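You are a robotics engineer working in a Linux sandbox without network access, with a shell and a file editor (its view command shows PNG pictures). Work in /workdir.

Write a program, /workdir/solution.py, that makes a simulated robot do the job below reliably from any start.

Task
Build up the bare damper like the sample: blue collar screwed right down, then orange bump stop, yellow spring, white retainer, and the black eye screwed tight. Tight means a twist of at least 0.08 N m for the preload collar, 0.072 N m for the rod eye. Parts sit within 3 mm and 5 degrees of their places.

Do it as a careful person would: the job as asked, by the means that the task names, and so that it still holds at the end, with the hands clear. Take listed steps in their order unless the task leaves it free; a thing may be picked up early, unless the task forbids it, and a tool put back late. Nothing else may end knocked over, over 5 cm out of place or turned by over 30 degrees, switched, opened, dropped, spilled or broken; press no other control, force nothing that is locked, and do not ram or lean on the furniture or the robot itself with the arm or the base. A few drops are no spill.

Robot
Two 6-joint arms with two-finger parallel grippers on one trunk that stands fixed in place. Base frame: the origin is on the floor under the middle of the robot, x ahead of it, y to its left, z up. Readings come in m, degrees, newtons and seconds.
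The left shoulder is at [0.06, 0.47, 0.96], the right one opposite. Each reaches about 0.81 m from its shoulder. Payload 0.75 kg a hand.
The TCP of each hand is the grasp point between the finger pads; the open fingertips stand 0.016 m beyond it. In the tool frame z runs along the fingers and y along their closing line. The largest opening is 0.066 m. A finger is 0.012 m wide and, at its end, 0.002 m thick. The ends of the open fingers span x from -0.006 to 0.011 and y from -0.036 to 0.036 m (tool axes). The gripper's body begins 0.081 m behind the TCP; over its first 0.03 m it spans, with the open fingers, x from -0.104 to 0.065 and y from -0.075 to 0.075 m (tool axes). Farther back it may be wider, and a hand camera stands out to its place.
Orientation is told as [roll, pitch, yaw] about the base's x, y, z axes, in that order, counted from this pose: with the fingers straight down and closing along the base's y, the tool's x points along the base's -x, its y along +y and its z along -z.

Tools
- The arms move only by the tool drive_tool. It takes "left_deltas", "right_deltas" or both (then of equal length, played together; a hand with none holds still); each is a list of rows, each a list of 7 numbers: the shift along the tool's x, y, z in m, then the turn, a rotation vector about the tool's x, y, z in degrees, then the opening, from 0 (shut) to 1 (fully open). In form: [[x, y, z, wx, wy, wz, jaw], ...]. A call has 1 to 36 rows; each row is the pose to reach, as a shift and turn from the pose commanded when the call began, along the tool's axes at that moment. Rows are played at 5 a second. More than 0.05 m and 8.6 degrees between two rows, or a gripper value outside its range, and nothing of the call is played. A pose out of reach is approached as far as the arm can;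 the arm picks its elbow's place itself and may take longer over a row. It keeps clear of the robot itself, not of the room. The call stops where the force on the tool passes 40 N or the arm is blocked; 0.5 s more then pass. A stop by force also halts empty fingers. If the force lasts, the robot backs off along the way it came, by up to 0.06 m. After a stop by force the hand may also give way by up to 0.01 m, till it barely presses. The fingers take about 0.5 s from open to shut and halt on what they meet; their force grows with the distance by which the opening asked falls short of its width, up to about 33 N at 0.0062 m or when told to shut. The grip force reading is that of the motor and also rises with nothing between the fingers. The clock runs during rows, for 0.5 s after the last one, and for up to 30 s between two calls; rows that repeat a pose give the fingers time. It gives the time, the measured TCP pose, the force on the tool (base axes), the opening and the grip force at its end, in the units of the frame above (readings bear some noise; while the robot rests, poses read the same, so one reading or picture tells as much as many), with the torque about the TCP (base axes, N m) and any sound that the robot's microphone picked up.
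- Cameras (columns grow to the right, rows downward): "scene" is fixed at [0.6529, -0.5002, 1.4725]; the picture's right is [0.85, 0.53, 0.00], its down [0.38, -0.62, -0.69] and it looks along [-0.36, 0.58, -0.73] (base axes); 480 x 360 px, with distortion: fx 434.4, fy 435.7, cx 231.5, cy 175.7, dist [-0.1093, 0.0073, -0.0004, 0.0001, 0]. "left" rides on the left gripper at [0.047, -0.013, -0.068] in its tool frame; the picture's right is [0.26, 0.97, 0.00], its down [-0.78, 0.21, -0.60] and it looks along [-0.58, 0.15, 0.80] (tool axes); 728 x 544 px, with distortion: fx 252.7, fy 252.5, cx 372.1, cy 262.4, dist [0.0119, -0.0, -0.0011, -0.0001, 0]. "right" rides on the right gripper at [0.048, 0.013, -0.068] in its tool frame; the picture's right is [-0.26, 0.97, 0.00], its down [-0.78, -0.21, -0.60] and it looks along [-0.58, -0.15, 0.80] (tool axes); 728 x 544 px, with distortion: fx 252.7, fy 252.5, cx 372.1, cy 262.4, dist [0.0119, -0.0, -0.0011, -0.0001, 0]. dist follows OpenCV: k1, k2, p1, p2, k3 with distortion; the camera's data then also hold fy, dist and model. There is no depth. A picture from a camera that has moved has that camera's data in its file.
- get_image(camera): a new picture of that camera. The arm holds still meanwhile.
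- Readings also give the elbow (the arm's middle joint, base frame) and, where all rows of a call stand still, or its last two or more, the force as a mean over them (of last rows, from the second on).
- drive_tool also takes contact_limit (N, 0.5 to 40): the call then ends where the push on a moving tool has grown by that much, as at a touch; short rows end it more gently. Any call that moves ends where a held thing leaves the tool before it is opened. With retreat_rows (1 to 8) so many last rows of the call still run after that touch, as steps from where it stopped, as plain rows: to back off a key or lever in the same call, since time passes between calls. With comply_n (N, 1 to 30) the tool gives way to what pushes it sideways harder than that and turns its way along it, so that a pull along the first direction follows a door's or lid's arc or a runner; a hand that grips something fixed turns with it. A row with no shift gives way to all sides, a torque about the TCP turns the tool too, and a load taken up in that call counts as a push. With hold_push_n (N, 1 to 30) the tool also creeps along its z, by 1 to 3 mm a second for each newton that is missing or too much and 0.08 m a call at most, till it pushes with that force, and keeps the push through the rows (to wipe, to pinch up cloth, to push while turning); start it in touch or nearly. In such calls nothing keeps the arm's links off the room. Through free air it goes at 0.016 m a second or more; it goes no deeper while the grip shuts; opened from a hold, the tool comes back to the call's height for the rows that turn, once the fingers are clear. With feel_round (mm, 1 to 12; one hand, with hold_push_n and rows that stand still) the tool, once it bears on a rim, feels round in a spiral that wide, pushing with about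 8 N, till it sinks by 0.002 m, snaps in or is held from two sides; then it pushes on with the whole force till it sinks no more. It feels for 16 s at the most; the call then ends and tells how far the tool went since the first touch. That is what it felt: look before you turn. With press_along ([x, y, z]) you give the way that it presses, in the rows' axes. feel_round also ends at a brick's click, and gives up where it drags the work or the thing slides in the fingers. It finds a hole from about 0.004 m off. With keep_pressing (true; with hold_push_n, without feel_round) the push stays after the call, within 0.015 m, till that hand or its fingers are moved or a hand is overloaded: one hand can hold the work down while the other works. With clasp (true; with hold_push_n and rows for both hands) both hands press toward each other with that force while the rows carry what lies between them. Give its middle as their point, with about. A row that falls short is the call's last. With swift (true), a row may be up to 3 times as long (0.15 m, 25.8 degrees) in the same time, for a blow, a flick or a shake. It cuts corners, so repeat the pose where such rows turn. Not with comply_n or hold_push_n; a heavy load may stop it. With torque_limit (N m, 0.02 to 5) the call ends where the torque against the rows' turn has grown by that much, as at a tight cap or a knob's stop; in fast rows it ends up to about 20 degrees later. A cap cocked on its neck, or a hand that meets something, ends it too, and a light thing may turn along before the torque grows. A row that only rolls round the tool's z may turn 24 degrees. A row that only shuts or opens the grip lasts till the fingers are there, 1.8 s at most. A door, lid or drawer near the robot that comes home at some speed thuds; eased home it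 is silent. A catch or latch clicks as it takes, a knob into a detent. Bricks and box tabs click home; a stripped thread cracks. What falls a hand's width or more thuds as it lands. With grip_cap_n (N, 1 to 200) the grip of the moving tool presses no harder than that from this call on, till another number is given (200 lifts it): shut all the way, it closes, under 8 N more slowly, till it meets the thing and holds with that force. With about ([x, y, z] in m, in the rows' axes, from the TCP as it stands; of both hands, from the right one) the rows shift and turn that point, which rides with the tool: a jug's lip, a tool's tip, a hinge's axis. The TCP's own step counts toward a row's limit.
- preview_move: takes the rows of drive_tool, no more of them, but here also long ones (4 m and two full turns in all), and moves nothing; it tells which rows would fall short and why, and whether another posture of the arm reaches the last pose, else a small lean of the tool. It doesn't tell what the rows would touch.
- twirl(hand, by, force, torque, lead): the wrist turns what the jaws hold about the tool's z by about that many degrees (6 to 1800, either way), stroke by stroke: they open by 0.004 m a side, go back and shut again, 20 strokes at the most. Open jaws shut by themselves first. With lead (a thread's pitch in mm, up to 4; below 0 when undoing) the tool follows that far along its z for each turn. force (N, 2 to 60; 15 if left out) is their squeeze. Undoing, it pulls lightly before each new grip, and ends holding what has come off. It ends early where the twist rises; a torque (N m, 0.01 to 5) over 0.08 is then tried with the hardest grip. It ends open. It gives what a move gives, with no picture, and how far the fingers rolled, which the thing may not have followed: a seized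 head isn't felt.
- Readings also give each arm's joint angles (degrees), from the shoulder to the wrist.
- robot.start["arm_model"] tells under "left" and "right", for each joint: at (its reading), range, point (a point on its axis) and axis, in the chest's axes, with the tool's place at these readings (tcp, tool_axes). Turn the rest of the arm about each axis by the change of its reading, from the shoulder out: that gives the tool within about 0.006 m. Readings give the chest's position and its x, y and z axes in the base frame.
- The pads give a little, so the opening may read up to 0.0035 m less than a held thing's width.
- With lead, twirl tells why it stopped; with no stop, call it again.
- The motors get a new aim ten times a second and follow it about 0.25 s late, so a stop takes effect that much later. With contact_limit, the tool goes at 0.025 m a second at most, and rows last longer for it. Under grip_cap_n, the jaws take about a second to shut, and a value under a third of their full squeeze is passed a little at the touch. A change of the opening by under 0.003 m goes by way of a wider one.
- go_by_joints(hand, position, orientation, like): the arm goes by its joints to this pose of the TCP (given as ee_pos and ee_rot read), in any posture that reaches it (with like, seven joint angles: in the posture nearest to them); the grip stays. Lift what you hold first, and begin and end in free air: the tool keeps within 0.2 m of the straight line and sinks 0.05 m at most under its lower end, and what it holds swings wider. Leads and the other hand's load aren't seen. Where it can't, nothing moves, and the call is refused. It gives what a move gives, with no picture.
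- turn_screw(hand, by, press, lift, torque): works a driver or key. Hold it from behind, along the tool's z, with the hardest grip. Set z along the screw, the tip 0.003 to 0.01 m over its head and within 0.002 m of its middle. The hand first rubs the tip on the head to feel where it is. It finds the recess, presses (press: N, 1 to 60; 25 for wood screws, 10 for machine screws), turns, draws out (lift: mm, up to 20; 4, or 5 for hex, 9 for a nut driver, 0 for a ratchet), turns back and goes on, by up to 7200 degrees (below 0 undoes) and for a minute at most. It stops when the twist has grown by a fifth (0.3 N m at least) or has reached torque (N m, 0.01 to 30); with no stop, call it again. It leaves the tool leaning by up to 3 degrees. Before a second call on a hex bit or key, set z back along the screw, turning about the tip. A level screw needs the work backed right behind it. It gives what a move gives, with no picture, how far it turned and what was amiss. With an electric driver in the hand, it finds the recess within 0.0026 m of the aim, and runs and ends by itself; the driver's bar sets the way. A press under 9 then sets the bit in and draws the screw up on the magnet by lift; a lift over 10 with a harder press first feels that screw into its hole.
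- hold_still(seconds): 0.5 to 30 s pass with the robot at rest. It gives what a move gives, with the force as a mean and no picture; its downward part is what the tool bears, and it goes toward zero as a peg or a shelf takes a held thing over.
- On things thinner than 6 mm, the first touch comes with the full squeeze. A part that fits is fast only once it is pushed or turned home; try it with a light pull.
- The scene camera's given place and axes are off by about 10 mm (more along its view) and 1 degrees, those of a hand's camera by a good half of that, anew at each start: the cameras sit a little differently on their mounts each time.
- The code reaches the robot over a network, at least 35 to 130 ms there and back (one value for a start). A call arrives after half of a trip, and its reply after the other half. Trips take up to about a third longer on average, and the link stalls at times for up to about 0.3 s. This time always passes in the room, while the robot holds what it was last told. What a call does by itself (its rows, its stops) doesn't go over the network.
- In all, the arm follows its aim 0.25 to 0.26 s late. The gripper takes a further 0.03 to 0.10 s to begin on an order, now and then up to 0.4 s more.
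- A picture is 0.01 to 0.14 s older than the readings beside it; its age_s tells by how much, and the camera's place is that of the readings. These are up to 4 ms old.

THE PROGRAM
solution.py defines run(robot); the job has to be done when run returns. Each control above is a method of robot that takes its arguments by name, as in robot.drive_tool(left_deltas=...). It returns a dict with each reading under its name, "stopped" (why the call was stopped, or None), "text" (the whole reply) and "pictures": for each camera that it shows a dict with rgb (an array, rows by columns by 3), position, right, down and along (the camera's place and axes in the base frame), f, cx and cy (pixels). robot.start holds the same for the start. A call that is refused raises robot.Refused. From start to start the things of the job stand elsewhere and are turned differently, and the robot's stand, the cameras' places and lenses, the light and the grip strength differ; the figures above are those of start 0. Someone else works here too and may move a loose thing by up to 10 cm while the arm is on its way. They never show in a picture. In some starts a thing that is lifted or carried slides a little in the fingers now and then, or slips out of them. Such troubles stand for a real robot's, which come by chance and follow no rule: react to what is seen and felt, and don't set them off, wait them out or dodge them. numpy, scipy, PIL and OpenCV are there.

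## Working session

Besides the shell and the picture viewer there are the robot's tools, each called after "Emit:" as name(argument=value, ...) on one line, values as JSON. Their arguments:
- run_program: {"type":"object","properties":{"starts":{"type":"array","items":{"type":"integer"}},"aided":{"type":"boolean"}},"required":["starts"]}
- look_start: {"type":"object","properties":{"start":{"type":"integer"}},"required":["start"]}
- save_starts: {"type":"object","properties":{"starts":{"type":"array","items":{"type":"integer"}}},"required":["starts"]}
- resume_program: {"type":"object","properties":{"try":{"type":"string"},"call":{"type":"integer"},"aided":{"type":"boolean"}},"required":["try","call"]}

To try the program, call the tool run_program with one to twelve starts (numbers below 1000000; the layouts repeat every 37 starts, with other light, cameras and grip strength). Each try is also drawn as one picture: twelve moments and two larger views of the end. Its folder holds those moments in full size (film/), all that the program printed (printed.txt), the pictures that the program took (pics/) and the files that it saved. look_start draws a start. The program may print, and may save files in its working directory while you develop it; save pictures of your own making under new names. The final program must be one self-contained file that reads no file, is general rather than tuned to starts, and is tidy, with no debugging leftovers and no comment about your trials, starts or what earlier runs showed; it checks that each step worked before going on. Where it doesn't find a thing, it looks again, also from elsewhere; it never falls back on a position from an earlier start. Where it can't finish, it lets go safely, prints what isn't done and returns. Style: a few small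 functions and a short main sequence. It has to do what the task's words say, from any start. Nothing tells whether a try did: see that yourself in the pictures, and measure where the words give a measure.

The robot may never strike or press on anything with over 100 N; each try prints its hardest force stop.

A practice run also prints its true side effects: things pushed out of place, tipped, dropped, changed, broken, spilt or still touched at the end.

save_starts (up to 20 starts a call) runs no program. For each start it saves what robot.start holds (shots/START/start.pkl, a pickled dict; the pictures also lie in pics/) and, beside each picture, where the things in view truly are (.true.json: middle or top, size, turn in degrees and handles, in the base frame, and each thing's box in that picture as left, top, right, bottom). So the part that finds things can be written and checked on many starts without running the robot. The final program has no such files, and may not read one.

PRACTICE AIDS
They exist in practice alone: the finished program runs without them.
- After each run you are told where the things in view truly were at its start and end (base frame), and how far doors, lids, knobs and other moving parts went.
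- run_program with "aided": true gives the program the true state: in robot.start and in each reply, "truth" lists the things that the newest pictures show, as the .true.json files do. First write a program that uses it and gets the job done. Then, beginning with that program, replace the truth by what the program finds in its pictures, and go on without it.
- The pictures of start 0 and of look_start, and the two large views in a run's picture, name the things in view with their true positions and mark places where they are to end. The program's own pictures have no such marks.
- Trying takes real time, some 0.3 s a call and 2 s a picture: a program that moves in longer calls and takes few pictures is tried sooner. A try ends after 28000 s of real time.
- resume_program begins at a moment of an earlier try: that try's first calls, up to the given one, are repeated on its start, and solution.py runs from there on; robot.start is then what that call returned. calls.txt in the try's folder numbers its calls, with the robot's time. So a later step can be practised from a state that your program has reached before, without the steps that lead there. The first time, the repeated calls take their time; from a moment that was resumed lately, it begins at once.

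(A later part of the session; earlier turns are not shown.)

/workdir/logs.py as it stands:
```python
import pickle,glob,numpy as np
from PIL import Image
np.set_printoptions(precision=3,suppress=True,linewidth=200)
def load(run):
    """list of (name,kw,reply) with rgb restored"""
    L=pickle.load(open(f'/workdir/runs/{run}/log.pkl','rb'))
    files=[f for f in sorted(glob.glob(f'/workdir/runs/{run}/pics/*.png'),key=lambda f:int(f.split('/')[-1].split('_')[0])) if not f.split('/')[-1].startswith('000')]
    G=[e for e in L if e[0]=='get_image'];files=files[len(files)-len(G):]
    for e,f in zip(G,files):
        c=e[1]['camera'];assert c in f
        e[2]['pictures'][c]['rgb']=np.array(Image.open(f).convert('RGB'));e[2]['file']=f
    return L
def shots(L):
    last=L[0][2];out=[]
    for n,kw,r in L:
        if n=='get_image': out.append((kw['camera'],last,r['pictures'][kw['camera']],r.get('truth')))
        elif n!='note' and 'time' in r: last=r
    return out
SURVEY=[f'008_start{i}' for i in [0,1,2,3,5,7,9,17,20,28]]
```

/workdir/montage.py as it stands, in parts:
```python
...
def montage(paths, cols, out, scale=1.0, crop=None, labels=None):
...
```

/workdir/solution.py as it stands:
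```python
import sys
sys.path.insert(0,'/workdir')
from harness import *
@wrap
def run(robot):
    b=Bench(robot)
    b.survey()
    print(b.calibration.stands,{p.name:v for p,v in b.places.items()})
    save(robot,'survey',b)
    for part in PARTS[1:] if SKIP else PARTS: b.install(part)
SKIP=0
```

View /workdir/runs/022_start1/film.png

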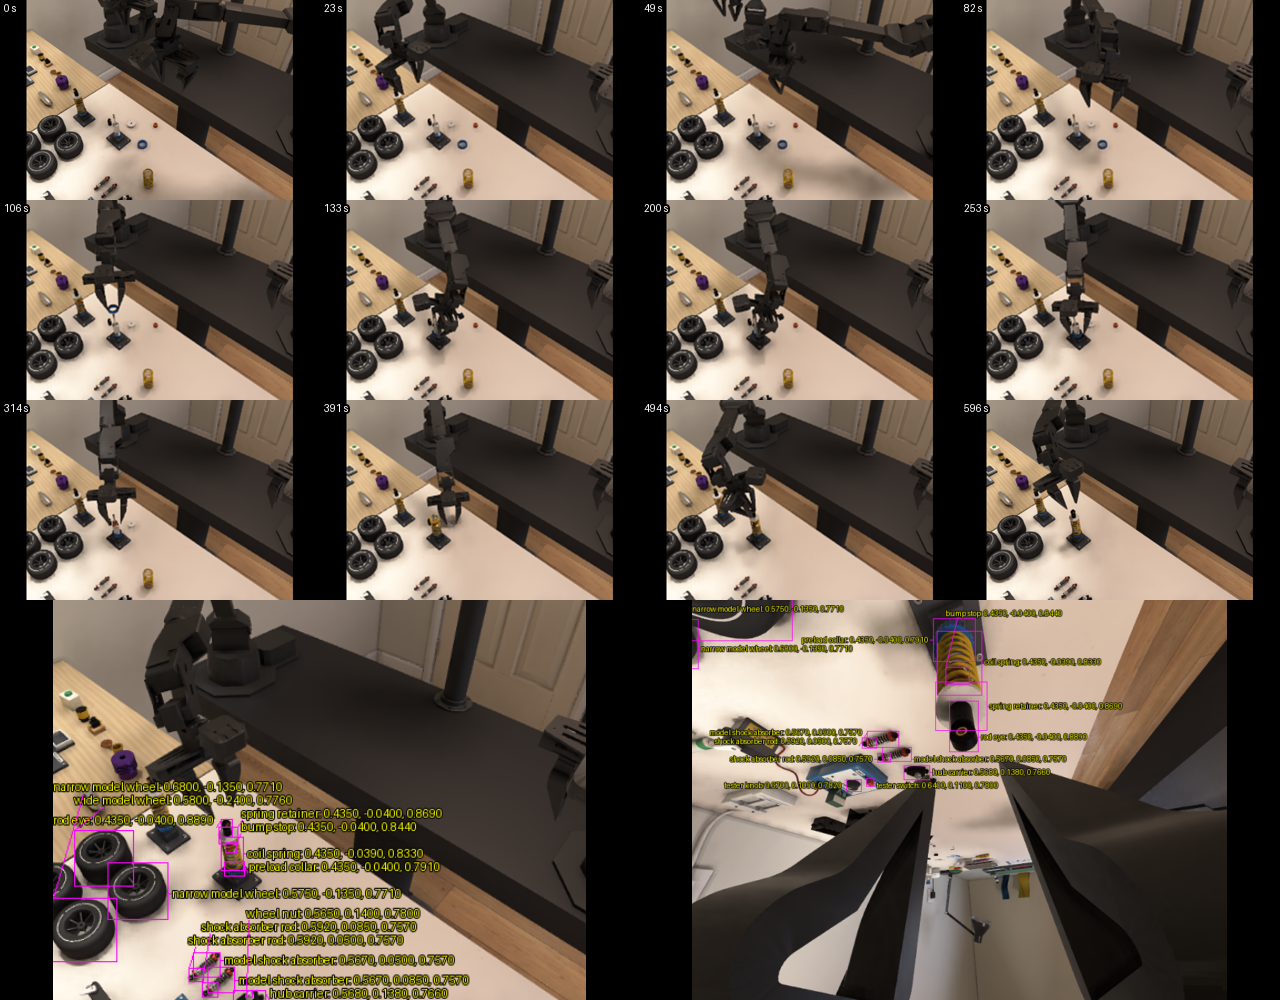

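```bash
cd /workdir; cat runs/022_start1/printed.txt | cut -c1-190 | head -120; ls runs/022_start1; cat t_log.py; cat off.py; cat rec.py; cat replay.py
```

```text
[[ 0.436 -0.038  0.011]
 [ 0.463 -0.212  0.012]] {'blue collar': array([0.391, 0.039, 0.75 ]), 'orange bump stop': array([0.3  , 0.015, 0.75 ]), 'yellow spring': array([0.48 , 0.156, 0.75 ]), 'white retainer': arra
== checkpoint survey call 34
blue collar plan 0.35 right 25 27 [-26. 124.]
  place [391.2  39.8 751.8] 1.0 T[0.392, 0.037, 0.754] y19 t0 f0.75
  place [391.2  39.8 751.8] 1.0 T[0.392, 0.037, 0.754] y19 t0 f0.75
  place [391.7  40.  750.8] 1.0 T[0.392, 0.037, 0.754] y19 t0 f0.75
  grip [-0.3 -0.5  0.1  4.2 -2.8  2.2] 0.0326
  in hand [-0.  0. -0. -0. -0.  0.] across 0.0 along -0.0
== checkpoint picked_collar call 52
  in hand [ 0.3  0.2 -0.6 -2.9 -0.4  1.3] across 0.1 along -0.7
  sight [-0.   0.7  0.4]
  peck [0. 0.] [ 1.   0.5 91.9] [-0.9  0.3 85.9] [-2.8, -2.7, 4.4]
  peck [0. 0.] [ 1.   0.5 91.9] [-0.8 -0.1 82.5] [-4.5, -5.9, 1.9]
  down [ 0.3 -0.2 40.8] [0.5, 0.5, 6.3] T[0.435, -0.04, 0.795] y42 t0 f0.791
== checkpoint down_collar call 64
  stroke 0 [ 0.2  0.4 40.3] -26 0.0329  T[0.435, -0.04, 0.795] y-105 t0 f0.791
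  stroke 1 [ 0.1  0.4 37.8] -26 0.0332  T[0.435, -0.04, 0.795] y104 t0 f0.79
  stroke 2 [ 0.6  0.2 35.3] -26 0.0329  T[0.435, -0.04, 0.794] y-47 t0 f0.79
  stroke 3 [-0.4  0.6 34.2] -26 0.0327  T[0.435, -0.04, 0.794] y160 t0 f0.789
  stroke 4 [ 0.1  0.1 34.8] -26 0.0326  T[0.435, -0.04, 0.793] y8 t0 f0.789
  stroke 5 [-0.6  0.7 34.1] -26 0.0323  T[0.435, -0.04, 0.793] y-144 t0 f0.788
  stroke 6 [ 0.6 -0.  33.5] -26 0.0321  T[0.435, -0.04, 0.793] y65 t0 f0.788
  stroke 7 [-0.3  0.4 33.3] -26 0.0322  T[0.435, -0.04, 0.792] y-86 t0 f0.788
  stroke 8 [-0.5  0.8 33.7] -26 0.0324  T[0.435, -0.04, 0.792] y123 t0 f0.787
  stroke 9 [ 0.8  0.6 32.9] 42 0.0321 stopped in row 13 (right hand): the torq T[0.435, -0.04, 0.791] y43 t0 f0.787
  stroke 10 [ 0.6 -1.3 35.3] 100 0.0325 stopped in row 6 (right hand): the torqu T[0.435, -0.04, 0.792] y41 t0 f0.787
  done T[0.435, -0.04, 0.792] y42 t0 f0.787
== checkpoint done_collar call 112
orange bump stop plan 0.83 right 25 139 [-26. 124.]
  place [299.8  13.7 753.4] 1.0 T[0.299, 0.013, 0.756] y84 t0 f0.75
  place [299.5  14.3 752. ] 1.0 T[0.299, 0.013, 0.756] y84 t0 f0.75
  place [299.2  14.5 751.6] 1.0 T[0.299, 0.013, 0.756] y84 t0 f0.75
  grip [-1.5 -1.1 -3.4 -1.9  2.7 -6. ] 0.0151
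  in hand [ -1.1   0.8  -0.8  -3.7 -24.5   1.7] across 1.5 along -0.4
== checkpoint picked_stop call 131
  in hand [ 2.  -0.4 -1.6 -0.3 15.1  0.1] across 1.3 along -2.3
  sight [-0.2 -0.   0.5]
  peck [0. 0.] [  0.5  -0.1 136.8] [  0.2   0.4 134. ] [-4.0, -5.1, 1.7]
  peck [0. 0.] [  0.5  -0.1 136.8] [  0.2   0.2 133.7] [-2.1, -3.4, 6.3]
  peck [0. 0.] [  0.5  -0.1 136.8] [ -1.    0.5 125.3] [-3.9, -5.0, 1.3]
  down [ 0.   0.2 93.7] [-4.1, -5.5, 10.9] T[0.435, -0.04, 0.849] y-1 t1 f0.843
== checkpoint down_stop call 143
  done T[0.435, -0.04, 0.844] y-1 t0 f0.838
== checkpoint done_stop call 148
yellow spring plan 0.64 left 25 -37 [-88. -18.]
  place [480.9 158.1 750. ] 0.99 T[0.482, 0.155, 0.787] y-29 t0 f0.75
  place [482.8 157.6 749. ] 1.0 T[0.482, 0.155, 0.787] y-29 t0 f0.75
  place [482.8 157.6 749. ] 1.0 T[0.482, 0.155, 0.787] y-29 t0 f0.75
  grip [-0.4  0.1  0.8 -8.2 -9.8  2.7] 0.0289
  in hand [ -1.1   0.2   0.5  -9.2 -28.5   4. ] across 0.9 along 0.7
== checkpoint picked_spring call 163
  in hand [ -1.3  -0.1   0.1   8.9 -26.7  -3.9] across 1.2 along 0.3
  sight [-1.3  0.1  0.1]
  peck [0. 0.] [  1.   -0.4 104.1] [ 2.3 -0.4 99.3] [-0.1, 1.1, 1.7]
  peck [0. 0.] [  1.   -0.4 104.1] [ 1.4  0.  94.6] [-5.9, 7.5, 0.0]
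  down [ 2.3  0.8 45.7] [2.6, -4.3, 2.5] T[0.436, -0.04, 0.834] y-46 t2 f0.796
== checkpoint down_spring call 173
  done T[0.436, -0.039, 0.833] y-46 t0 f0.796
== checkpoint done_spring call 178
white retainer plan 0.0 right 25 54 [-26. 124.]
  place [356.6 -55.8 751.8] 0.74 T[0.356, -0.058, 0.754] y76 t0 f0.75
  place [357.2 -55.  749.9] 0.69 T[0.356, -0.058, 0.754] y76 t0 f0.75
  place [356.9 -55.2 750.2] 0.4 T[0.356, -0.058, 0.754] y76 t0 f0.75
  grip [ 0.8 -0.5  0.2  1.3 -6.8  0.8] 0.0311
  in hand [ 0.4  0.5 -0.1 -7.8  0.7  3.6] across 0.5 along -0.3
== checkpoint picked_retainer call 195
  in hand [ 0.2  0.1 -0.1 -0.6 10.1  0.3] across 0.2 along -0.2
  sight [0.4 0.3 0.4]
  peck [0. 0.] [  0.1  -0.1 137.6] [ -0.3  -0.1 133.2] [-5.4, -4.8, 2.9]
  peck [0. 0.] [  0.1  -0.1 137.6] [ -0.4  -0.1 128.3] [-1.1, 0.2, 2.9]
  down [  0.5   0.9 118.3] [1.3, 1.4, 9.4] T[0.435, -0.04, 0.873] y71 t7 f0.866
== checkpoint down_retainer call 206
  done T[0.435, -0.04, 0.874] y71 t6 f0.867
== checkpoint done_retainer call 211
black rod eye plan 0.17 right 25 30 [-26. 124.]
  place [ 412.4 -115.1  749.6] 0.73 T[0.41, -0.118, 0.765] y-153 t0 f0.75
  place [ 412.5 -115.1  749.4] 0.49 T[0.41, -0.118, 0.765] y-153 t0 f0.75
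  place [ 412.  -115.2  750.4] 0.5 T[0.41, -0.118, 0.765] y-153 t0 f0.75
  grip [ 1.6 -0.4 -0.2 -1.  -7.2 -3.8] 0.0131
  in hand [ 0.5 -0.2  0.7 -0.6 -1.7  0.3] across 0.8 along 0.4
== checkpoint picked_eye call 229
  in hand [-0.1 -0.   1.   0.4 -4.5 -0.2] across 0.4 along 0.9
  sight [0.3 0.3 0.6]
  peck [0. 0.] [  0.9   0.3 138.1] [  0.7  -0.3 130.1] [-5.5, -3.5, 0.6]
  down [  0.4   0.3 128. ] [6.9, 8.4, 1.6] T[0.435, -0.04, 0.893] y-134 t0 f0.878
== checkpoint down_eye call 238
  stroke 0 [  1.8  -0.2 127.8] -26 0.0136  T[0.435, -0.04, 0.893] y78 t0 f0.877
  stroke 1 [  1.7  -0.3 128.3] -26 0.013  T[0.435, -0.04, 0.892] y-72 t0 f0.877
  stroke 2 [  0.3   0.4 127.3] -26 0.0135  T[0.435, -0.04, 0.892] y136 t0 f0.877
  stroke 3 [  0.5   0.3 127.9] -26 0.0131  T[0.435, -0.04, 0.891] y-19 t0 f0.876
  stroke 4 [  0.5   0.6 128.5] -26 0.0127  T[0.435, -0.04, 0.891] y-168 t0 f0.876
  stroke 5 [  0.7   0.3 125. ] -26 0.0136  T[0.435, -0.04, 0.89] y42 t0 f0.875
  stroke 6 [  0.4   0.3 126. ] -26 0.013  T[0.435, -0.04, 0.89] y-113 t0 f0.875
  stroke 7 [  0.5   0.5 123.7] -26 0.0133  T[0.435, -0.04, 0.89] y98 t0 f0.874
  stroke 8 [  0.3   0.4 125.5] -26 0.0133  T[0.435, -0.04, 0.889] y-55 t0 f0.874
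  stroke 9 [  0.6   0.5 127. ] 6 0.0126 stopped in row 19 (right hand): the torq T[0.435, -0.04, 0.889] y-174 t0 f0.874
  stroke 10 [  0.4   2.2 124.6] 89 0.0128 stopped in row 7 (right hand): the torqu T[0.435, -0.04, 0.889] y178 t0 f0.874
  done T[0.435, -0.04, 0.889] y178 t0 f0.874
== checkpoint done_eye call 288
calls.txt
ck_done_collar.pkl
ck_done_eye.pkl
ck_done_retainer.pkl
ck_done_spring.pkl
ck_done_stop.pkl
ck_down_collar.pkl
ck_down_eye.pkl
ck_down_retainer.pkl
ck_down_spring.pkl
ck_down_stop.pkl
ck_picked_collar.pkl
ck_picked_eye.pkl
ck_picked_retainer.pkl
ck_picked_spring.pkl
ck_picked_stop.pkl
ck_survey.pkl
film
film.png
log.pkl
pics
printed.txt
solution.py
import sys,logs,numpy as np
L=logs.pickle.load(open(f'runs/{sys.argv[1]}/log.pkl','rb'))
a=int(sys.argv[2]) if len(sys.argv)>2 else 0
b=int(sys.argv[3]) if len(sys.argv)>3 else 10**9
n=0
for name,kw,r in L[1:]:
    if name=='note': continue
    n+=1
    if n<a or n>b or name=='get_image': continue
    if 'refused' in r: print(n,name,r);continue
    h='left' if 'left_deltas' in kw or kw.get('hand')=='left' else 'right'
    rows=kw.get(h+'_deltas',[[0]*7])
    print(n,h[0],len(rows),np.round(np.array(rows[-1])*[1000,1000,1000,1,1,1,66],1),'|',r['time'],np.round(r[h+'_ee_pos'],4),r[h+'_joint angles'],'F',r[h+'_ft_force'],'M',r[h+'_moment'],r[h+'_grip_width'],r[h+'_gripper_force'],r['stopped'] or '',{k:v for k,v in kw.items() if 'deltas' not in k} or '')
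from lib import *
import logs,time,pickle,sys
from montage import montage
class Fake:
    def __init__(s,start): s.start=start
def replay(run):
    L=logs.load(run);R=Fake(L[0][2]);arms=[Arm(R,'right'),Arm(R,'left')];vs=[]
    for h,r,p,t in logs.shots(L):
        a=arms[h=='left'];a.read(r);v=View(a,p);v.truth=t;vs.append(v)
    return L,arms,vs
def u8(im): return (np.clip(im*215,0,255)).astype(np.uint8)
def show(view,pts,sc=5,box=None,pad=12,cols=((255,0,0),(0,255,0),(0,255,255))):
    if box is None:
        al=np.vstack(pts);lo=al.min(0)-pad;hi=al.max(0)+pad;box=(max(0,int(lo[0])),max(0,int(lo[1])),min(728,int(hi[0])),min(544,int(hi[1])))
    im=cv2.resize(view.rgb[box[1]:box[3],box[0]:box[2]].astype(np.uint8),None,fx=sc,fy=sc,interpolation=cv2.INTER_CUBIC)
    for P,c in zip(pts,cols):
        for u in P: cv2.circle(im,tuple(((u+.5-box[:2])*sc-.5).round().astype(int).tolist()),1,c,-1)
    return im
def pe(e): return f'{np.degrees(e[:6]).round(2)} {(e[6:9]*1000).round(1)} {np.degrees(e[9:]).round(2)}'
import pickle, os
class Rec:
    """dev wrapper: logs all calls (without rgb)"""
    def __init__(s,robot):
        s.r=robot;s.start=robot.start;s.Refused=robot.Refused;s.log=[('start',{},s.strip(robot.start))];s.truth=robot.start.get('truth')
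    def strip(s,r):
        r=dict(r)
        if r.get('pictures'): r['pictures']={c:{k:v for k,v in p.items() if k!='rgb'} for c,p in r['pictures'].items()}
        return r
    def __getattr__(s,n):
        f=getattr(s.r,n)
        def g(**kw):
            try: r=f(**kw)
            except s.Refused as e:
                s.log.append((n,kw,{'refused':str(e)}));raise
            if r.get('truth') is not None: s.truth=r['truth']
            s.log.append((n,kw,s.strip(r)));return r
        return g
    def note(s,*a): s.log.append(('note',{},a))
    def save(s): pickle.dump(s.log,open('log.pkl','wb'))
"""python replay.py RUN : runs solution.py against the logged replies of a run (offline debugging)"""
import sys,os,importlib,logs
class End(BaseException): pass
class Replay:
    class Refused(Exception): pass
    def __init__(s,run):
        s.L=[e for e in logs.load(run) if e[0]!='note'];s.start=s.L[0][2];s.i=1
    def __getattr__(s,n):
        def f(**kw):
            if s.i>=len(s.L) or s.L[s.i][0]!=n: raise End(f'log ends/differs at {s.i}: {n}')
            s.i+=1;return s.L[s.i-1][2]
        return f
if __name__=='__main__':
    R=Replay(sys.argv[1]);sys.path.insert(0,'/workdir');os.makedirs('/tmp/rp',exist_ok=True);os.chdir('/tmp/rp')
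    import solution
    try: solution.run(R)
    except End as e: print(e)
```

```bash
cd /workdir; python t_log.py 022_start0 44 52 | cut -c1-420; echo; python t_log.py 022_start2 335 375 | cut -c1-330
```

```text
44 r 3 [-6.8  2.1  3.7 -0.1 -0.8 -0.2 50.8] | 91.3 [0.385 0.055 0.775] [58.0, 50.9, 0.0, 68.6, 1.5, 34.9, -2.3] F [-7.6, -13.2, 2.7] M [0.27, -0.08, -0.01] 0.0509 0.0  
45 r 3 [10.5  0.2  3.8 -0.   1.3  0.  50.8] | 92.5 [0.383 0.052 0.77 ] [58.0, 51.0, 0.0, 69.2, 1.7, 34.9, -2.7] F [1.4, 3.9, 3.0] M [-0.16, 0.05, -0.02] 0.0509 0.0  
46 r 2 [ 0.  0.  0. -0. -0. -0.  0.] | 93.7 [0.383 0.052 0.77 ] [58.0, 51.0, 0.0, 69.2, 1.3, 35.0, -2.2] F [1.8, -0.4, 3.6] M [0.14, 0.01, -0.04] 0.033 32.9  
47 r 9 [-22.1   0.5 -36.1  -0.   -1.   -0.    0. ] | 96.1 [0.378 0.048 0.784] [58.2, 49.3, 0.0, 69.1, 1.0, 38.8, -1.9] F [-0.3, -1.5, -5.3] M [0.22, -0.09, 0.02] 0.033 33.2  
49 r 9 [ -63.5    2.5 -149.    -0.5    0.1   -0.5    0. ] | 98.5 [0.378 0.052 0.928] [58.3, 38.7, 0.0, 60.2, 1.2, 57.3, -2.1] F [1.6, 3.3, 3.2] M [-0.15, 0.16, -0.06] 0.0 25.1 stopped in row 9 (right hand): the held thing left the tool; the commanded pose is now the measured one 
50 r 6 [  -6.1 -113.3  -15.2    4.1   -1.1    9.2    0. ] | 100.3 [ 0.473 -0.007  0.938] [47.7, 40.5, 0.0, 55.1, 1.9, 60.1, -2.6] F [-11.6, -12.5, -2.5] M [0.12, -0.18, -0.01] 0.0 24.5  
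51 r 4 [12.9  0.6 22.5  0.5  0.4 -0.1  0. ] | 101.7 [ 0.475 -0.007  0.917] [47.7, 41.3, 0.0, 57.8, 1.8, 56.4, -2.6] F [2.7, 2.4, 4.1] M [-0.18, 0.2, 0.02] 0.0 25.6  
52 r 21 [21.2  0.3 47.2  0.2 -0.2  0.4  0. ] | 105.7 [ 0.475 -0.007  0.901] [47.8, 41.0, 0.0, 62.0, 1.3, 51.0, -2.2] F [-5.0, -5.3, -1.0] M [0.06, -0.13, 0.02] 0.014 0.1 stopped in row 17 (right hand): the force on the tool passed its limit at 52 N (the readings are from after the stop); the commanded pose is now the measured one 

335 r 2 [ 0. -0.  0. -0. -0. -0.  0.] | 655.3 [0.486 0.005 0.902] [35.9, 55.4, 0.0, 42.4, 45.8, 71.2, -85.5] F [1.4, 2.4, 1.3] M [-0.14, 0.01, 0.15] 0.0131 24.3  
336 r 17 [-4.2  9.4 15.2 82.7  2.  86.   0. ] | 659.8 [0.47  0.015 0.898] [61.6, 54.1, 0.0, 44.7, -43.8, 69.9, 82.5] F [-17.2, -21.9, 4.7] M [-0.1, -0.07, 0.09] 0.0131 23.9  {'torque_limit': 0.16}
337 r 2 [ 0.  0.  0. -0.  0. -0. 26.] | 661.8 [0.468 0.015 0.897] [61.8, 54.5, 0.0, 43.8, -43.6, 70.9, 82.2] F [-8.0, -14.8, -1.8] M [0.16, -0.09, 0.15] 0.0258 0.0  
338 r 18 [-12.1  -7.2   7.9 -83.   -1.5 -86.1  26. ] | 666.0 [0.485 0.005 0.896] [35.8, 56.0, 0.0, 42.4, 46.0, 71.3, -85.3] F [-17.1, -12.2, -0.4] M [0.1, 0.0, -0.12] 0.0258 0.0  
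339 r 3 [-2.   1.   1.3 -0.1 -0.  -0.2 26. ] | 667.2 [0.486 0.005 0.896] [35.8, 56.2, 0.0, 41.9, 46.0, 71.6, -85.3] F [-16.7, -12.0, -0.2] M [0.11, 0.03, -0.05] 0.0258 0.0  
340 r 3 [-29.2  -4.2 -26.9   2.5  -1.   -2.5  26. ] | 668.4 [0.487 0.006 0.908] [35.8, 55.5, 0.0, 41.1, 45.7, 72.1, -85.3] F [8.2, 4.1, -3.3] M [-0.09, 0.14, 0.13] 0.0258 0.1  
341 r 3 [27.1  6.9 25.9 -2.4  1.   2.3 26. ] | 669.5 [0.486 0.007 0.9  ] [36.0, 56.2, 0.0, 41.1, 45.7, 71.8, -85.4] F [-10.2, -8.2, 0.5] M [0.01, -0.18, -0.14] 0.0258 0.1  
342 r 2 [-0.  0.  0. -0.  0.  0.  0.] | 670.7 [0.486 0.007 0.9  ] [36.0, 56.3, 0.0, 40.7, 45.6, 72.1, -85.2] F [-19.1, -13.7, -0.3] M [0.28, -0.23, -0.14] 0.0134 24.1  
343 r 18 [-7.1  7.3  8.9 83.   1.2 86.4  0. ] | 677.8 [0.47  0.015 0.897] [61.6, 54.2, 0.0, 44.5, -43.7, 70.0, 82.6] F [-16.3, -23.1, 2.6] M [-0.03, 0.12, 0.12] 0.013 24.3  {'torque_limit': 0.16}
344 r 2 [ 0. -0.  0. -0.  0. -0. 26.] | 679.9 [0.47  0.015 0.896] [61.6, 54.4, 0.0, 44.3, -43.6, 70.2, 82.8] F [7.0, 13.1, 0.8] M [-0.11, 0.13, -0.21] 0.026 0.1  
345 r 18 [-13.5  -7.8   7.7 -82.7  -1.4 -86.3  26. ] | 684.0 [0.486 0.007 0.901] [36.0, 55.6, 0.0, 42.0, 45.6, 71.3, -84.9] F [-17.0, -11.6, -0.5] M [0.14, -0.01, -0.1] 0.026 0.0  
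346 r 2 [ 0.  0.  0. -0.  0.  0.  0.] | 685.2 [0.486 0.007 0.901] [36.0, 55.8, 0.0, 41.6, 45.6, 71.5, -85.1] F [-6.1, -3.9, 0.6] M [-0.16, 0.12, 0.05] 0.0135 23.7  
347 r 17 [-6.4  9.5 13.2 82.8  1.7 86.3  0. ] | 691.3 [0.47  0.015 0.898] [61.6, 54.6, 0.0, 43.7, -43.7, 70.6, 82.3] F [-17.1, -23.2, 2.7] M [-0.14, -0.12, 0.14] 0.0132 24.5  {'torque_limit': 0.16}
348 r 2 [ 0.  0.  0.  0. -0.  0. 26.] | 693.3 [0.47  0.015 0.897] [61.7, 54.9, 0.0, 43.2, -43.6, 71.0, 82.4] F [5.6, 12.3, 1.6] M [-0.14, 0.13, -0.15] 0.0259 0.0  
349 r 18 [-13.1  -7.8   8.1 -83.   -1.5 -86.4  26. ] | 697.5 [0.485 0.006 0.899] [35.9, 55.8, 0.0, 42.1, 45.7, 71.4, -85.3] F [-17.9, -11.7, -1.0] M [-0.01, -0.12, -0.11] 0.0259 0.1  
350 r 2 [ 0. -0.  0.  0. -0. -0.  0.] | 698.7 [0.486 0.006 0.898] [35.9, 56.1, 0.0, 41.7, 45.8, 71.5, -85.5] F [-11.7, -5.9, -0.7] M [-0.01, -0.08, -0.06] 0.0133 23.7  
351 r 17 [-6.4  9.1 13.8 83.1  1.4 86.5  0. ] | 704.5 [0.471 0.015 0.896] [61.6, 55.2, 0.0, 43.0, -43.7, 71.0, 82.4] F [-12.4, -17.0, 4.1] M [-0.13, 0.12, 0.1] 0.0133 24.0  {'torque_limit': 0.16}
352 r 2 [-0.  0.  0. -0.  0.  0. 26.] | 706.1 [0.471 0.016 0.896] [61.6, 55.2, 0.0, 42.9, -43.6, 70.9, 82.6] F [5.6, 11.2, 2.4] M [-0.16, 0.16, -0.16] 0.0262 0.2  
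353 r 18 [-14.6  -7.5   6.1 -83.1  -1.4 -86.5  26. ] | 710.3 [0.486 0.006 0.898] [35.9, 56.0, 0.0, 41.9, 45.8, 71.5, -85.3] F [-17.4, -11.8, -0.2] M [0.02, -0.09, -0.15] 0.0262 0.2  
354 r 3 [-2.6  1.4  1.9 -0.2 -0.  -0.3 26. ] | 711.5 [0.485 0.007 0.9  ] [36.0, 56.5, 0.0, 40.3, 45.4, 72.5, -85.0] F [-18.3, -13.3, -0.7] M [0.16, -0.09, -0.14] 0.0262 0.1  
355 r 2 [-0. -0.  0. -0.  0.  0.  0.] | 712.6 [0.486 0.007 0.9  ] [36.0, 56.6, 0.0, 40.3, 45.6, 72.4, -85.2] F [7.5, 3.1, 6.3] M [-0.26, 0.11, 0.16] 0.0132 24.3  
356 r 18 [-8.2  6.9  7.2 83.2  1.  86.7  0. ] | 717.2 [0.469 0.015 0.898] [61.6, 54.3, 0.0, 44.1, -43.4, 70.3, 82.3] F [-18.8, -25.3, 1.5] M [-0.14, -0.1, 0.15] 0.0128 24.0  {'torque_limit': 0.16}
357 r 2 [ 0. -0.  0. -0.  0. -0. 26.] | 719.3 [0.469 0.015 0.896] [61.6, 54.6, 0.0, 43.7, -43.3, 70.7, 82.4] F [6.8, 12.0, 1.5] M [-0.13, 0.2, -0.15] 0.0261 0.0  
358 r 18 [-13.3  -7.2   6.8 -82.8  -1.5 -86.5  26. ] | 723.5 [0.485 0.007 0.905] [36.0, 55.3, 0.0, 42.0, 45.7, 71.4, -85.0] F [-15.9, -11.1, 0.4] M [0.09, 0.02, -0.13] 0.0261 0.0  
359 r 3 [ 3.   0.4  2.9 -0.2  0.1  0.2 26. ] | 724.7 [0.485 0.007 0.9  ] [36.0, 56.3, 0.0, 40.9, 45.7, 72.1, -85.0] F [-17.8, -12.9, -0.8] M [0.13, -0.12, -0.16] 0.0261 0.1  
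360 r 2 [ 0.  0. -0.  0. -0. -0.  0.] | 725.8 [0.486 0.007 0.9  ] [36.0, 56.3, 0.0, 40.8, 45.8, 72.0, -85.2] F [1.2, 1.5, 2.1] M [-0.21, 0.06, 0.07] 0.0134 24.1  
361 r 18 [-9.1  8.6  9.9 82.9  1.2 86.4  0. ] | 731.2 [0.469 0.015 0.898] [61.6, 54.3, 0.0, 44.1, -43.6, 70.3, 82.1] F [-19.1, -25.8, 1.6] M [-0.13, -0.09, 0.13] 0.0131 24.1  {'torque_limit': 0.16}
362 r 2 [ 0.  0.  0. -0. -0. -0. 26.] | 733.3 [0.469 0.016 0.896] [61.7, 54.6, 0.0, 43.8, -43.4, 70.6, 82.1] F [6.4, 11.6, 0.9] M [-0.14, 0.14, -0.18] 0.0257 0.0  
363 r 18 [-13.4  -7.5   7.3 -82.8  -1.5 -86.4  26. ] | 737.5 [0.485 0.007 0.903] [36.0, 55.4, 0.0, 41.9, 45.6, 71.4, -84.9] F [-16.8, -12.0, 0.4] M [0.1, 0.03, -0.1] 0.0257 0.0  
364 r 2 [-0.  0.  0. -0.  0.  0.  0.] | 738.7 [0.486 0.007 0.903] [36.0, 55.9, 0.0, 41.1, 45.7, 72.0, -85.1] F [-6.2, -3.8, 0.4] M [-0.15, 0.04, 0.07] 0.0136 24.2  
365 r 18 [-6.1  9.4 12.9 82.9  2.  86.4  0. ] | 743.8 [0.466 0.023 0.892] [61.7, 51.5, 0.0, 50.8, -43.9, 62.9, 81.0] F [9.0, 17.3, 1.0] M [-0.01, -0.02, -0.08] 0.0002 18.8 stopped in row 18 (right hand): the held thing left the tool; the commanded pose is now the measured one {'torque_limit': 0.16}
366 r 2 [ 0.  0.  0. -0. -0. -0. 26.] | 745.0 [0.461 0.027 0.892] [62.1, 50.9, 0.0, 51.9, -43.9, 62.0, 81.1] F [7.1, 18.5, -0.4] M [0.02, 0.01, 0.04] 0.0255 0.0  
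367 r 17 [-16.4 -16.4  13.3 -77.6  -1.9 -82.3  26. ] | 749.0 [0.485 0.005 0.909] [35.8, 54.1, 0.0, 43.7, 46.5, 71.0, -86.6] F [-17.0, -10.5, -0.5] M [0.07, 0.02, -0.09] 0.026 0.0  
368 r 3 [ 8.2  2.8 10.3 -0.9  0.3  0.7 26. ] | 750.2 [0.484 0.004 0.896] [35.8, 56.0, 0.0, 42.4, 46.2, 71.8, -86.8] F [-11.9, -9.1, 0.4] M [0.1, -0.07, -0.08] 0.026 0.0  
369 r 3 [-3.8 -1.9 -1.9  0.4 -0.2 -0.5 26. ] | 751.4 [0.485 0.005 0.897] [35.8, 56.0, 0.0, 42.1, 46.2, 71.8, -86.8] F [-13.3, -10.0, -0.3] M [0.02, 0.1, 0.1] 0.026 0.1  
370 r 3 [-1.4 -0.4 -0.4  0.1 -0.1 -0.2 26. ] | 752.6 [0.486 0.006 0.9  ] [35.8, 56.1, 0.0, 41.4, 46.1, 71.7, -86.7] F [-2.2, -2.3, 1.8] M [-0.11, 0.03, 0.11] 0.026 0.0  
371 r 2 [ 0. -0. -0.  0.  0.  0.  0.] | 753.8 [0.486 0.006 0.9  ] [35.8, 56.1, 0.0, 41.5, 46.3, 71.8, -86.8] F [8.2, 2.7, 5.6] M [-0.27, 0.18, 0.21] 0.0136 23.5  
372 r 18 [-7.1  8.5 10.7 83.4  1.6 86.5  0. ] | 757.3 [0.47  0.002 0.905] [51.3, 33.7, 0.0, 82.0, -20.7, 21.4, 30.9] F [-5.9, -3.4, 8.1] M [-0.22, 0.21, -0.15] 0.0058 23.9 stopped in row 13 (right hand): the force on the tool passed its limit at 48 N (the readings are from after the stop); the commanded pose is now the measured 
373 r 2 [ 0. -0.  0.  0. -0. -0. 26.] | 758.5 [0.471 0.001 0.906] [51.2, 33.6, 0.0, 82.0, -20.4, 21.4, 30.2] F [-1.9, -2.9, 0.8] M [-0.2, 0.1, -0.06] 0.026 0.0  
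374 r 11 [  2.4  -7.1  24.7 -47.8   0.8 -53.3  26. ] | 761.3 [0.488 0.008 0.894] [36.1, 57.3, 0.0, 39.9, 45.2, 71.8, -85.0] F [-16.3, -12.0, 1.4] M [0.05, -0.08, -0.11] 0.026 0.1  
375 r 3 [-18.6   4.8 -21.    0.8  -0.3  -0.7  26. ] | 762.5 [0.482 0.003 0.895] [36.0, 55.6, 0.0, 42.9, 45.2, 71.9, -85.5] F [16.7, 11.9, -1.9] M [0.02, 0.19, 0.11] 0.026 0.1  
```

```bash
cd /workdir; cat runs/022_start2/printed.txt | cut -c1-170 | head -100; cat logs.py; cat montage.py; ls runs/022_start0/pics | tail -8
```

```text
[[ 0.485  0.004 -0.01 ]
 [ 0.508 -0.171  3.13 ]] {'blue collar': array([0.408, 0.046, 0.75 ]), 'orange bump stop': array([0.36, 0.1 , 0.75]), 'yellow spring': array([0.459, 0.106, 0.75 ]), 'whit
== checkpoint survey call 34
blue collar plan 1.68 right 25 56 [ 3. 93.]
  place [409.1  46.1 751.2] 1.0 T[0.409, 0.051, 0.754] y-171 t0 f0.75
  place [409.3  46.3 750.4] 1.0 T[0.409, 0.051, 0.754] y-171 t0 f0.75
  place [409.4  46.4 749.9] 1.0 T[0.409, 0.051, 0.754] y-171 t0 f0.75
  grip [-0.4 -0.6  0.1 -4.4 -2.6 10.2] 0.0334
  in hand [-0.7  0.8 -1.1 -2.5  6.4  1.2] across 1.4 along -0.8
== checkpoint picked_collar call 53
  in hand [-0.2 -0.2  0.1 -3.  -0.3  1.4] across 0.2 along 0.2
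  sight [ 0.6  0.4 -0.2]
  peck [0. 0.] [ 0.6 -0.3 90.7] [ 2.4 -0.7 88.4] [-0.2, 0.9, 4.7]
  peck [0. 0.] [ 0.6 -0.3 90.7] [ 2.3 -0.6 88.3] [-8.1, -8.9, 5.1]
  peck [0. 0.] [ 0.6 -0.3 90.7] [ 2.6 -0.8 87.9] [0.3, 1.8, 6.3]
  peck [-0.001  0.   ] [ 0.2  0.4 92.2] [-0.2  0.1 85.9] [-5.6, -6.3, 1.9]
  peck [-0.001  0.   ] [ 0.2  0.4 92.2] [-0.2  0.4 85.5] [-1.8, -2.7, 5.2]
  peck [-0.001  0.   ] [ 0.2  0.4 92.2] [-1.3 -0.3 79.4] [-8.2, -8.3, 0.8]
  down [-0.3  0.4 45.1] [-2.4, -3.3, 7.0] T[0.485, 0.01, 0.8] y179 t5 f0.793
== checkpoint down_collar call 69
  stroke 0 [-0.1  0.4 41. ] 3 0.0334  T[0.485, 0.01, 0.795] y134 t0 f0.791
  stroke 1 [ 0.7  0.7 43. ] 3 0.0332  T[0.485, 0.01, 0.795] y43 t0 f0.79
  stroke 2 [ 0.4  0.8 39.6] 4 0.033  T[0.485, 0.01, 0.795] y-48 t0 f0.79
  stroke 3 [ 0.2  0.5 38.7] 3 0.0328  T[0.485, 0.01, 0.794] y-139 t0 f0.79
  stroke 4 [ 0.9  0.8 40.8] 3 0.033  T[0.485, 0.01, 0.794] y129 t0 f0.79
  stroke 5 [ 0.3  0.7 38.6] 4 0.0324  T[0.485, 0.01, 0.794] y36 t0 f0.789
  stroke 6 [ 0.8  0.7 38. ] 3 0.0325  T[0.485, 0.01, 0.794] y-55 t0 f0.789
  stroke 7 [ 1.   0.4 38. ] 3 0.0322  T[0.485, 0.01, 0.793] y-146 t0 f0.789
  stroke 8 [ 0.6  0.5 38.1] 3 0.0323  T[0.485, 0.01, 0.793] y123 t0 f0.789
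  stroke 9 [ 0.4  0.6 37.7] 3 0.0324  T[0.485, 0.01, 0.793] y33 t0 f0.788
  stroke 10 [ 1.4  0.7 38.3] 3 0.0321  T[0.485, 0.01, 0.793] y-58 t0 f0.788
  stroke 11 [ 0.6  0.6 37.5] 3 0.0321  T[0.485, 0.01, 0.792] y-149 t0 f0.788
  stroke 12 [ 1.5  0.7 37.1] 3 0.0324  T[0.485, 0.01, 0.792] y121 t0 f0.788
  stroke 13 [ 0.9  0.5 41.3] 3 0.0322  T[0.485, 0.01, 0.792] y31 t0 f0.787
  stroke 14 [ 0.8  0.6 39.6] 3 0.0324  T[0.485, 0.01, 0.792] y-59 t0 f0.787
  stroke 15 [ 0.7  0.6 37.2] 10 0.0326 stopped in row 13 (right hand): the torq T[0.485, 0.01, 0.791] y-137 t0 f0.787
  stroke 16 [-0.9 -1.3 38.3] 71 0.0325 stopped in row 6 (right hand): the torqu T[0.485, 0.01, 0.792] y-137 t0 f0.787
  done T[0.485, 0.01, 0.791] y-137 t0 f0.787
== checkpoint done_collar call 142
orange bump stop plan 0.38 left 25 -51 [-98.   2.]
  place [359.7 102.9 752. ] 1.0 T[0.36, 0.106, 0.756] y-29 t0 f0.75
  place [360.3 102.7 750.6] 1.0 T[0.36, 0.106, 0.756] y-29 t0 f0.75
  place [360.6 102.5 750. ] 1.0 T[0.36, 0.106, 0.756] y-29 t0 f0.75
  grip [ 0.1  1.5 -0.3 -8.4 -1.1  1.5] 0.0157
  in hand [ -1.5  -0.2  -0.5   0.8 -22.9  -0.3] across 1.6 along 0.1
== checkpoint picked_stop call 156
  in hand [-0.2  0.1  0.5 -0.3 -3.6  0.1] across 0.0 along 0.6
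  sight [0.4 1.1 0.3]
  peck [0. 0.] [  0.5   0.5 137.1] [ -0.3   0.1 131.2] [-5.0, 4.4, 2.1]
  peck [0. 0.] [  0.5   0.5 137.1] [ -0.4   0.2 128.9] [-6.9, 8.2, 1.8]
  down [ 0.4 -0.1 87.3] [4.4, -5.0, 12.5] T[0.485, 0.01, 0.844] y-26 t1 f0.838
== checkpoint down_stop call 166
  done T[0.485, 0.01, 0.844] y-26 t0 f0.838
== checkpoint done_stop call 171
yellow spring plan 0.64 left 25 -42 [-83. -13.]
  place [456.8 108.6 750.8] 1.0 T[0.457, 0.112, 0.787] y-39 t0 f0.75
  place [456.8 108.6 750.7] 0.94 T[0.457, 0.112, 0.787] y-39 t0 f0.75
  place [459.1 107.7 749. ] 1.0 T[0.457, 0.112, 0.787] y-39 t0 f0.75
  grip [-0.6  0.1  0.4 -0.5 -6.5 -0.6] 0.0289
  in hand [ -0.5   0.3  -1.2  -7.5 -35.3   3.4] across 0.8 along -1.1
== checkpoint picked_spring call 186
  in hand [ -0.7  -0.4  -1.8   1.3 -55.9  -0.5] across 0.9 along -1.7
  sight [0.3 0.9 0.6]
  peck [0. 0.] [  1.5  -0.3 105. ] [-0.2  0.  96. ] [-2.6, 4.4, 0.9]
  down [-0.4  1.1 46.1] [0.3, 0.2, 3.8] T[0.484, 0.011, 0.835] y-45 t0 f0.798
== checkpoint down_spring call 199
  done T[0.484, 0.011, 0.833] y-45 t0 f0.796
== checkpoint done_spring call 204
white retainer plan 0.8 right 25 13 [ 3. 93.]
  place [ 438.9 -120.3  751.8] 1.0 T[0.442, -0.115, 0.754] y-22 t0 f0.75
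  place [ 439.4 -120.3  750.8] 1.0 T[0.442, -0.115, 0.754] y-22 t0 f0.75
  place [ 440.  -120.4  749.8] 0.94 T[0.442, -0.115, 0.754] y-22 t0 f0.75
  grip [-0.3 -0.6  0.   4.8 -3.2 -0.3] 0.031
  in hand [-0.5 -0.  -0.9 -0.8  8.4  0.4] across 0.8 along -0.6
== checkpoint picked_retainer call 218
  in hand [ -1.6   0.7   0.6   5.9 -18.5  -2.6] across 1.5 along 1.1
  sight [0.3 0.  0.1]
  peck [0. 0.] [  0.    0.2 137.7] [ -0.7  -0.8 133.1] [-9.2, -8.9, 1.9]
  peck [0. 0.] [  0.    0.2 137.7] [ -0.2   0.  126.7] [-12.4, -13.0, -1.3]
  down [  0.8   0.8 118.8] [6.1, 6.7, 13.1] T[0.486, 0.01, 0.874] y14 t1 f0.87
== checkpoint down_retainer call 228
  done T[0.485, 0.01, 0.874] y15 t6 f0.867
== checkpoint done_retainer call 233
black rod eye plan 3.71 right 45 10 [-12. 108.]
  place [508.4 -93.3 749.4] 0.89 T[0.509, -0.087, 0.765] y-126 t0 f0.75
  place [508.4 -93.3 749.4] 0.67 T[0.509, -0.087, 0.765] y-126 t0 f0.75
  place [508.1 -93.3 749.9] 0.53 T[0.509, -0.087, 0.765] y-126 t0 f0.75
  grip [-0.8 -0.8 -1.3 -2.3 -0.7 -6.1] 0.0131
  in hand [ -1.2  -0.3   0.9   1.1 -23.8  -1.1] across 0.9 along 1.3
== checkpoint picked_eye call 246
  in hand [-0.9  0.1  0.7  0.6 -9.1 -0.6] across 0.6 along 1.0
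  sight [ 0.5 -0.2  0. ]
  peck [0. 0.] [  0.8  -0.9 138. ] [  0.4  -1.2 133.2] [-4.2, -4.3, 4.0]
  peck [0. 0.] [  0.8  -0.9 138. ] [  1.3  -1.3 133. ] [-8.4, -9.3, 3.3]
  peck [0. 0.] [  0.8  -0.9 138. ] [  1.6  -1.3 132.9] [-5.0, -5.9, 7.5]
  peck [-0.001  0.   ] [ -0.5   0.3 138.3] [ -1.3   0.1 131.1] [-1.5, -3.9, 2.6]
  down [ -0.1   0.2 129.2] [0.7, 0.5, 5.5] T[0.485, 0.01, 0.895] y-88 t0 f0.88
== checkpoint down_eye call 265
  stroke 0 [ -0.6   0.5 127.1] -12 0.0131  T[0.485, 0.01, 0.893] y-148 t0 f0.877
  stroke 1 [ -0.3   1.1 131.1] -12 0.0135  T[0.485, 0.01, 0.892] y78 t0 f0.877
import pickle,glob,numpy as np
from PIL import Image
np.set_printoptions(precision=3,suppress=True,linewidth=200)
def load(run):
    """list of (name,kw,reply) with rgb restored"""
    L=pickle.load(open(f'/workdir/runs/{run}/log.pkl','rb'))
    files=[f for f in sorted(glob.glob(f'/workdir/runs/{run}/pics/*.png'),key=lambda f:int(f.split('/')[-1].split('_')[0])) if not f.split('/')[-1].startswith('000')]
    G=[e for e in L if e[0]=='get_image'];files=files[len(files)-len(G):]
    for e,f in zip(G,files):
        c=e[1]['camera'];assert c in f
        e[2]['pictures'][c]['rgb']=np.array(Image.open(f).convert('RGB'));e[2]['file']=f
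    return L
def shots(L):
    last=L[0][2];out=[]
    for n,kw,r in L:
        if n=='get_image': out.append((kw['camera'],last,r['pictures'][kw['camera']],r.get('truth')))
        elif n!='note' and 'time' in r: last=r
    return out
SURVEY=[f'008_start{i}' for i in [0,1,2,3,5,7,9,17,20,28]]
import sys, numpy as np
from PIL import Image, ImageDraw
def montage(paths, cols, out, scale=1.0, crop=None, labels=None):
    ims=[]
    for i,p in enumerate(paths):
        im=Image.open(p).convert('RGB') if isinstance(p,str) else Image.fromarray(p).convert('RGB')
        if crop: im=im.crop(crop)
        if scale!=1: im=im.resize((int(im.width*scale),int(im.height*scale)),Image.LANCZOS)
        ImageDraw.Draw(im).text((3,3),labels[i] if labels else (p[-40:] if isinstance(p,str) else str(i)),fill=(255,0,0))
        ims.append(im)
    w=max(i.width for i in ims);h=max(i.height for i in ims)
    rows=(len(ims)+cols-1)//cols
    M=Image.new('RGB',(w*cols,h*rows))
    for i,im in enumerate(ims): M.paste(im,((i%cols)*w,(i//cols)*h))
    M.save(out)
050_right.json
050_right.png
053_right.json
053_right.png
055_right.json
055_right.png
061_right.json
061_right.png
```

```bash
cd /workdir; python - <<'E'
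import glob
from montage import montage
fs=sorted(glob.glob('runs/022_start5/pics/*_*.png'),key=lambda f:int(f.split('/')[-1].split('_')[0]))
print(len(fs),[f.split('/')[-1] for f in fs[19:]])
sel=fs[19:]
idx=[2,4,5,7,10,12,13,15,18,20,21,23,26,28,29,31,34,36,37,38,39]
montage([sel[i] for i in idx if i<len(sel)],7,'view/m1.png',scale=1.0,crop=(270,100,490,400),labels=[sel[i].split('/')[-1] for i in idx if i<len(sel)])
E
for s in 0 1 2 3 5 7; do python t_log.py 022_start$s | awk '{print}' | grep -o '0\.0[0-9]* [23][0-9]\.[0-9]' | head -1; done
```

```text
59 ['050_right.png', '053_right.png', '055_right.png', '066_right.png', '072_right.png', '081_right.png', '139_right.png', '142_right.png', '146_right.png', '152_right.png', '155_right.png', '160_right.png', '165_right.png', '187_right.png', '189_right.png', '191_right.png', '197_left.png', '199_left.png', '201_left.png', '205_left.png', '211_left.png', '221_left.png', '223_left.png', '225_left.png', '230_right.png', '233_right.png', '236_right.png', '245_right.png', '251_right.png', '260_right.png', '262_right.png', '264_right.png', '269_right.png', '272_right.png', '274_right.png', '281_right.png', '287_right.png', '296_right.png', '350_right.png', '352_right.png']
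0.033 32.9
0.0326 31.8
0.0334 24.0
0.0329 32.9
0.0327 29.2
```

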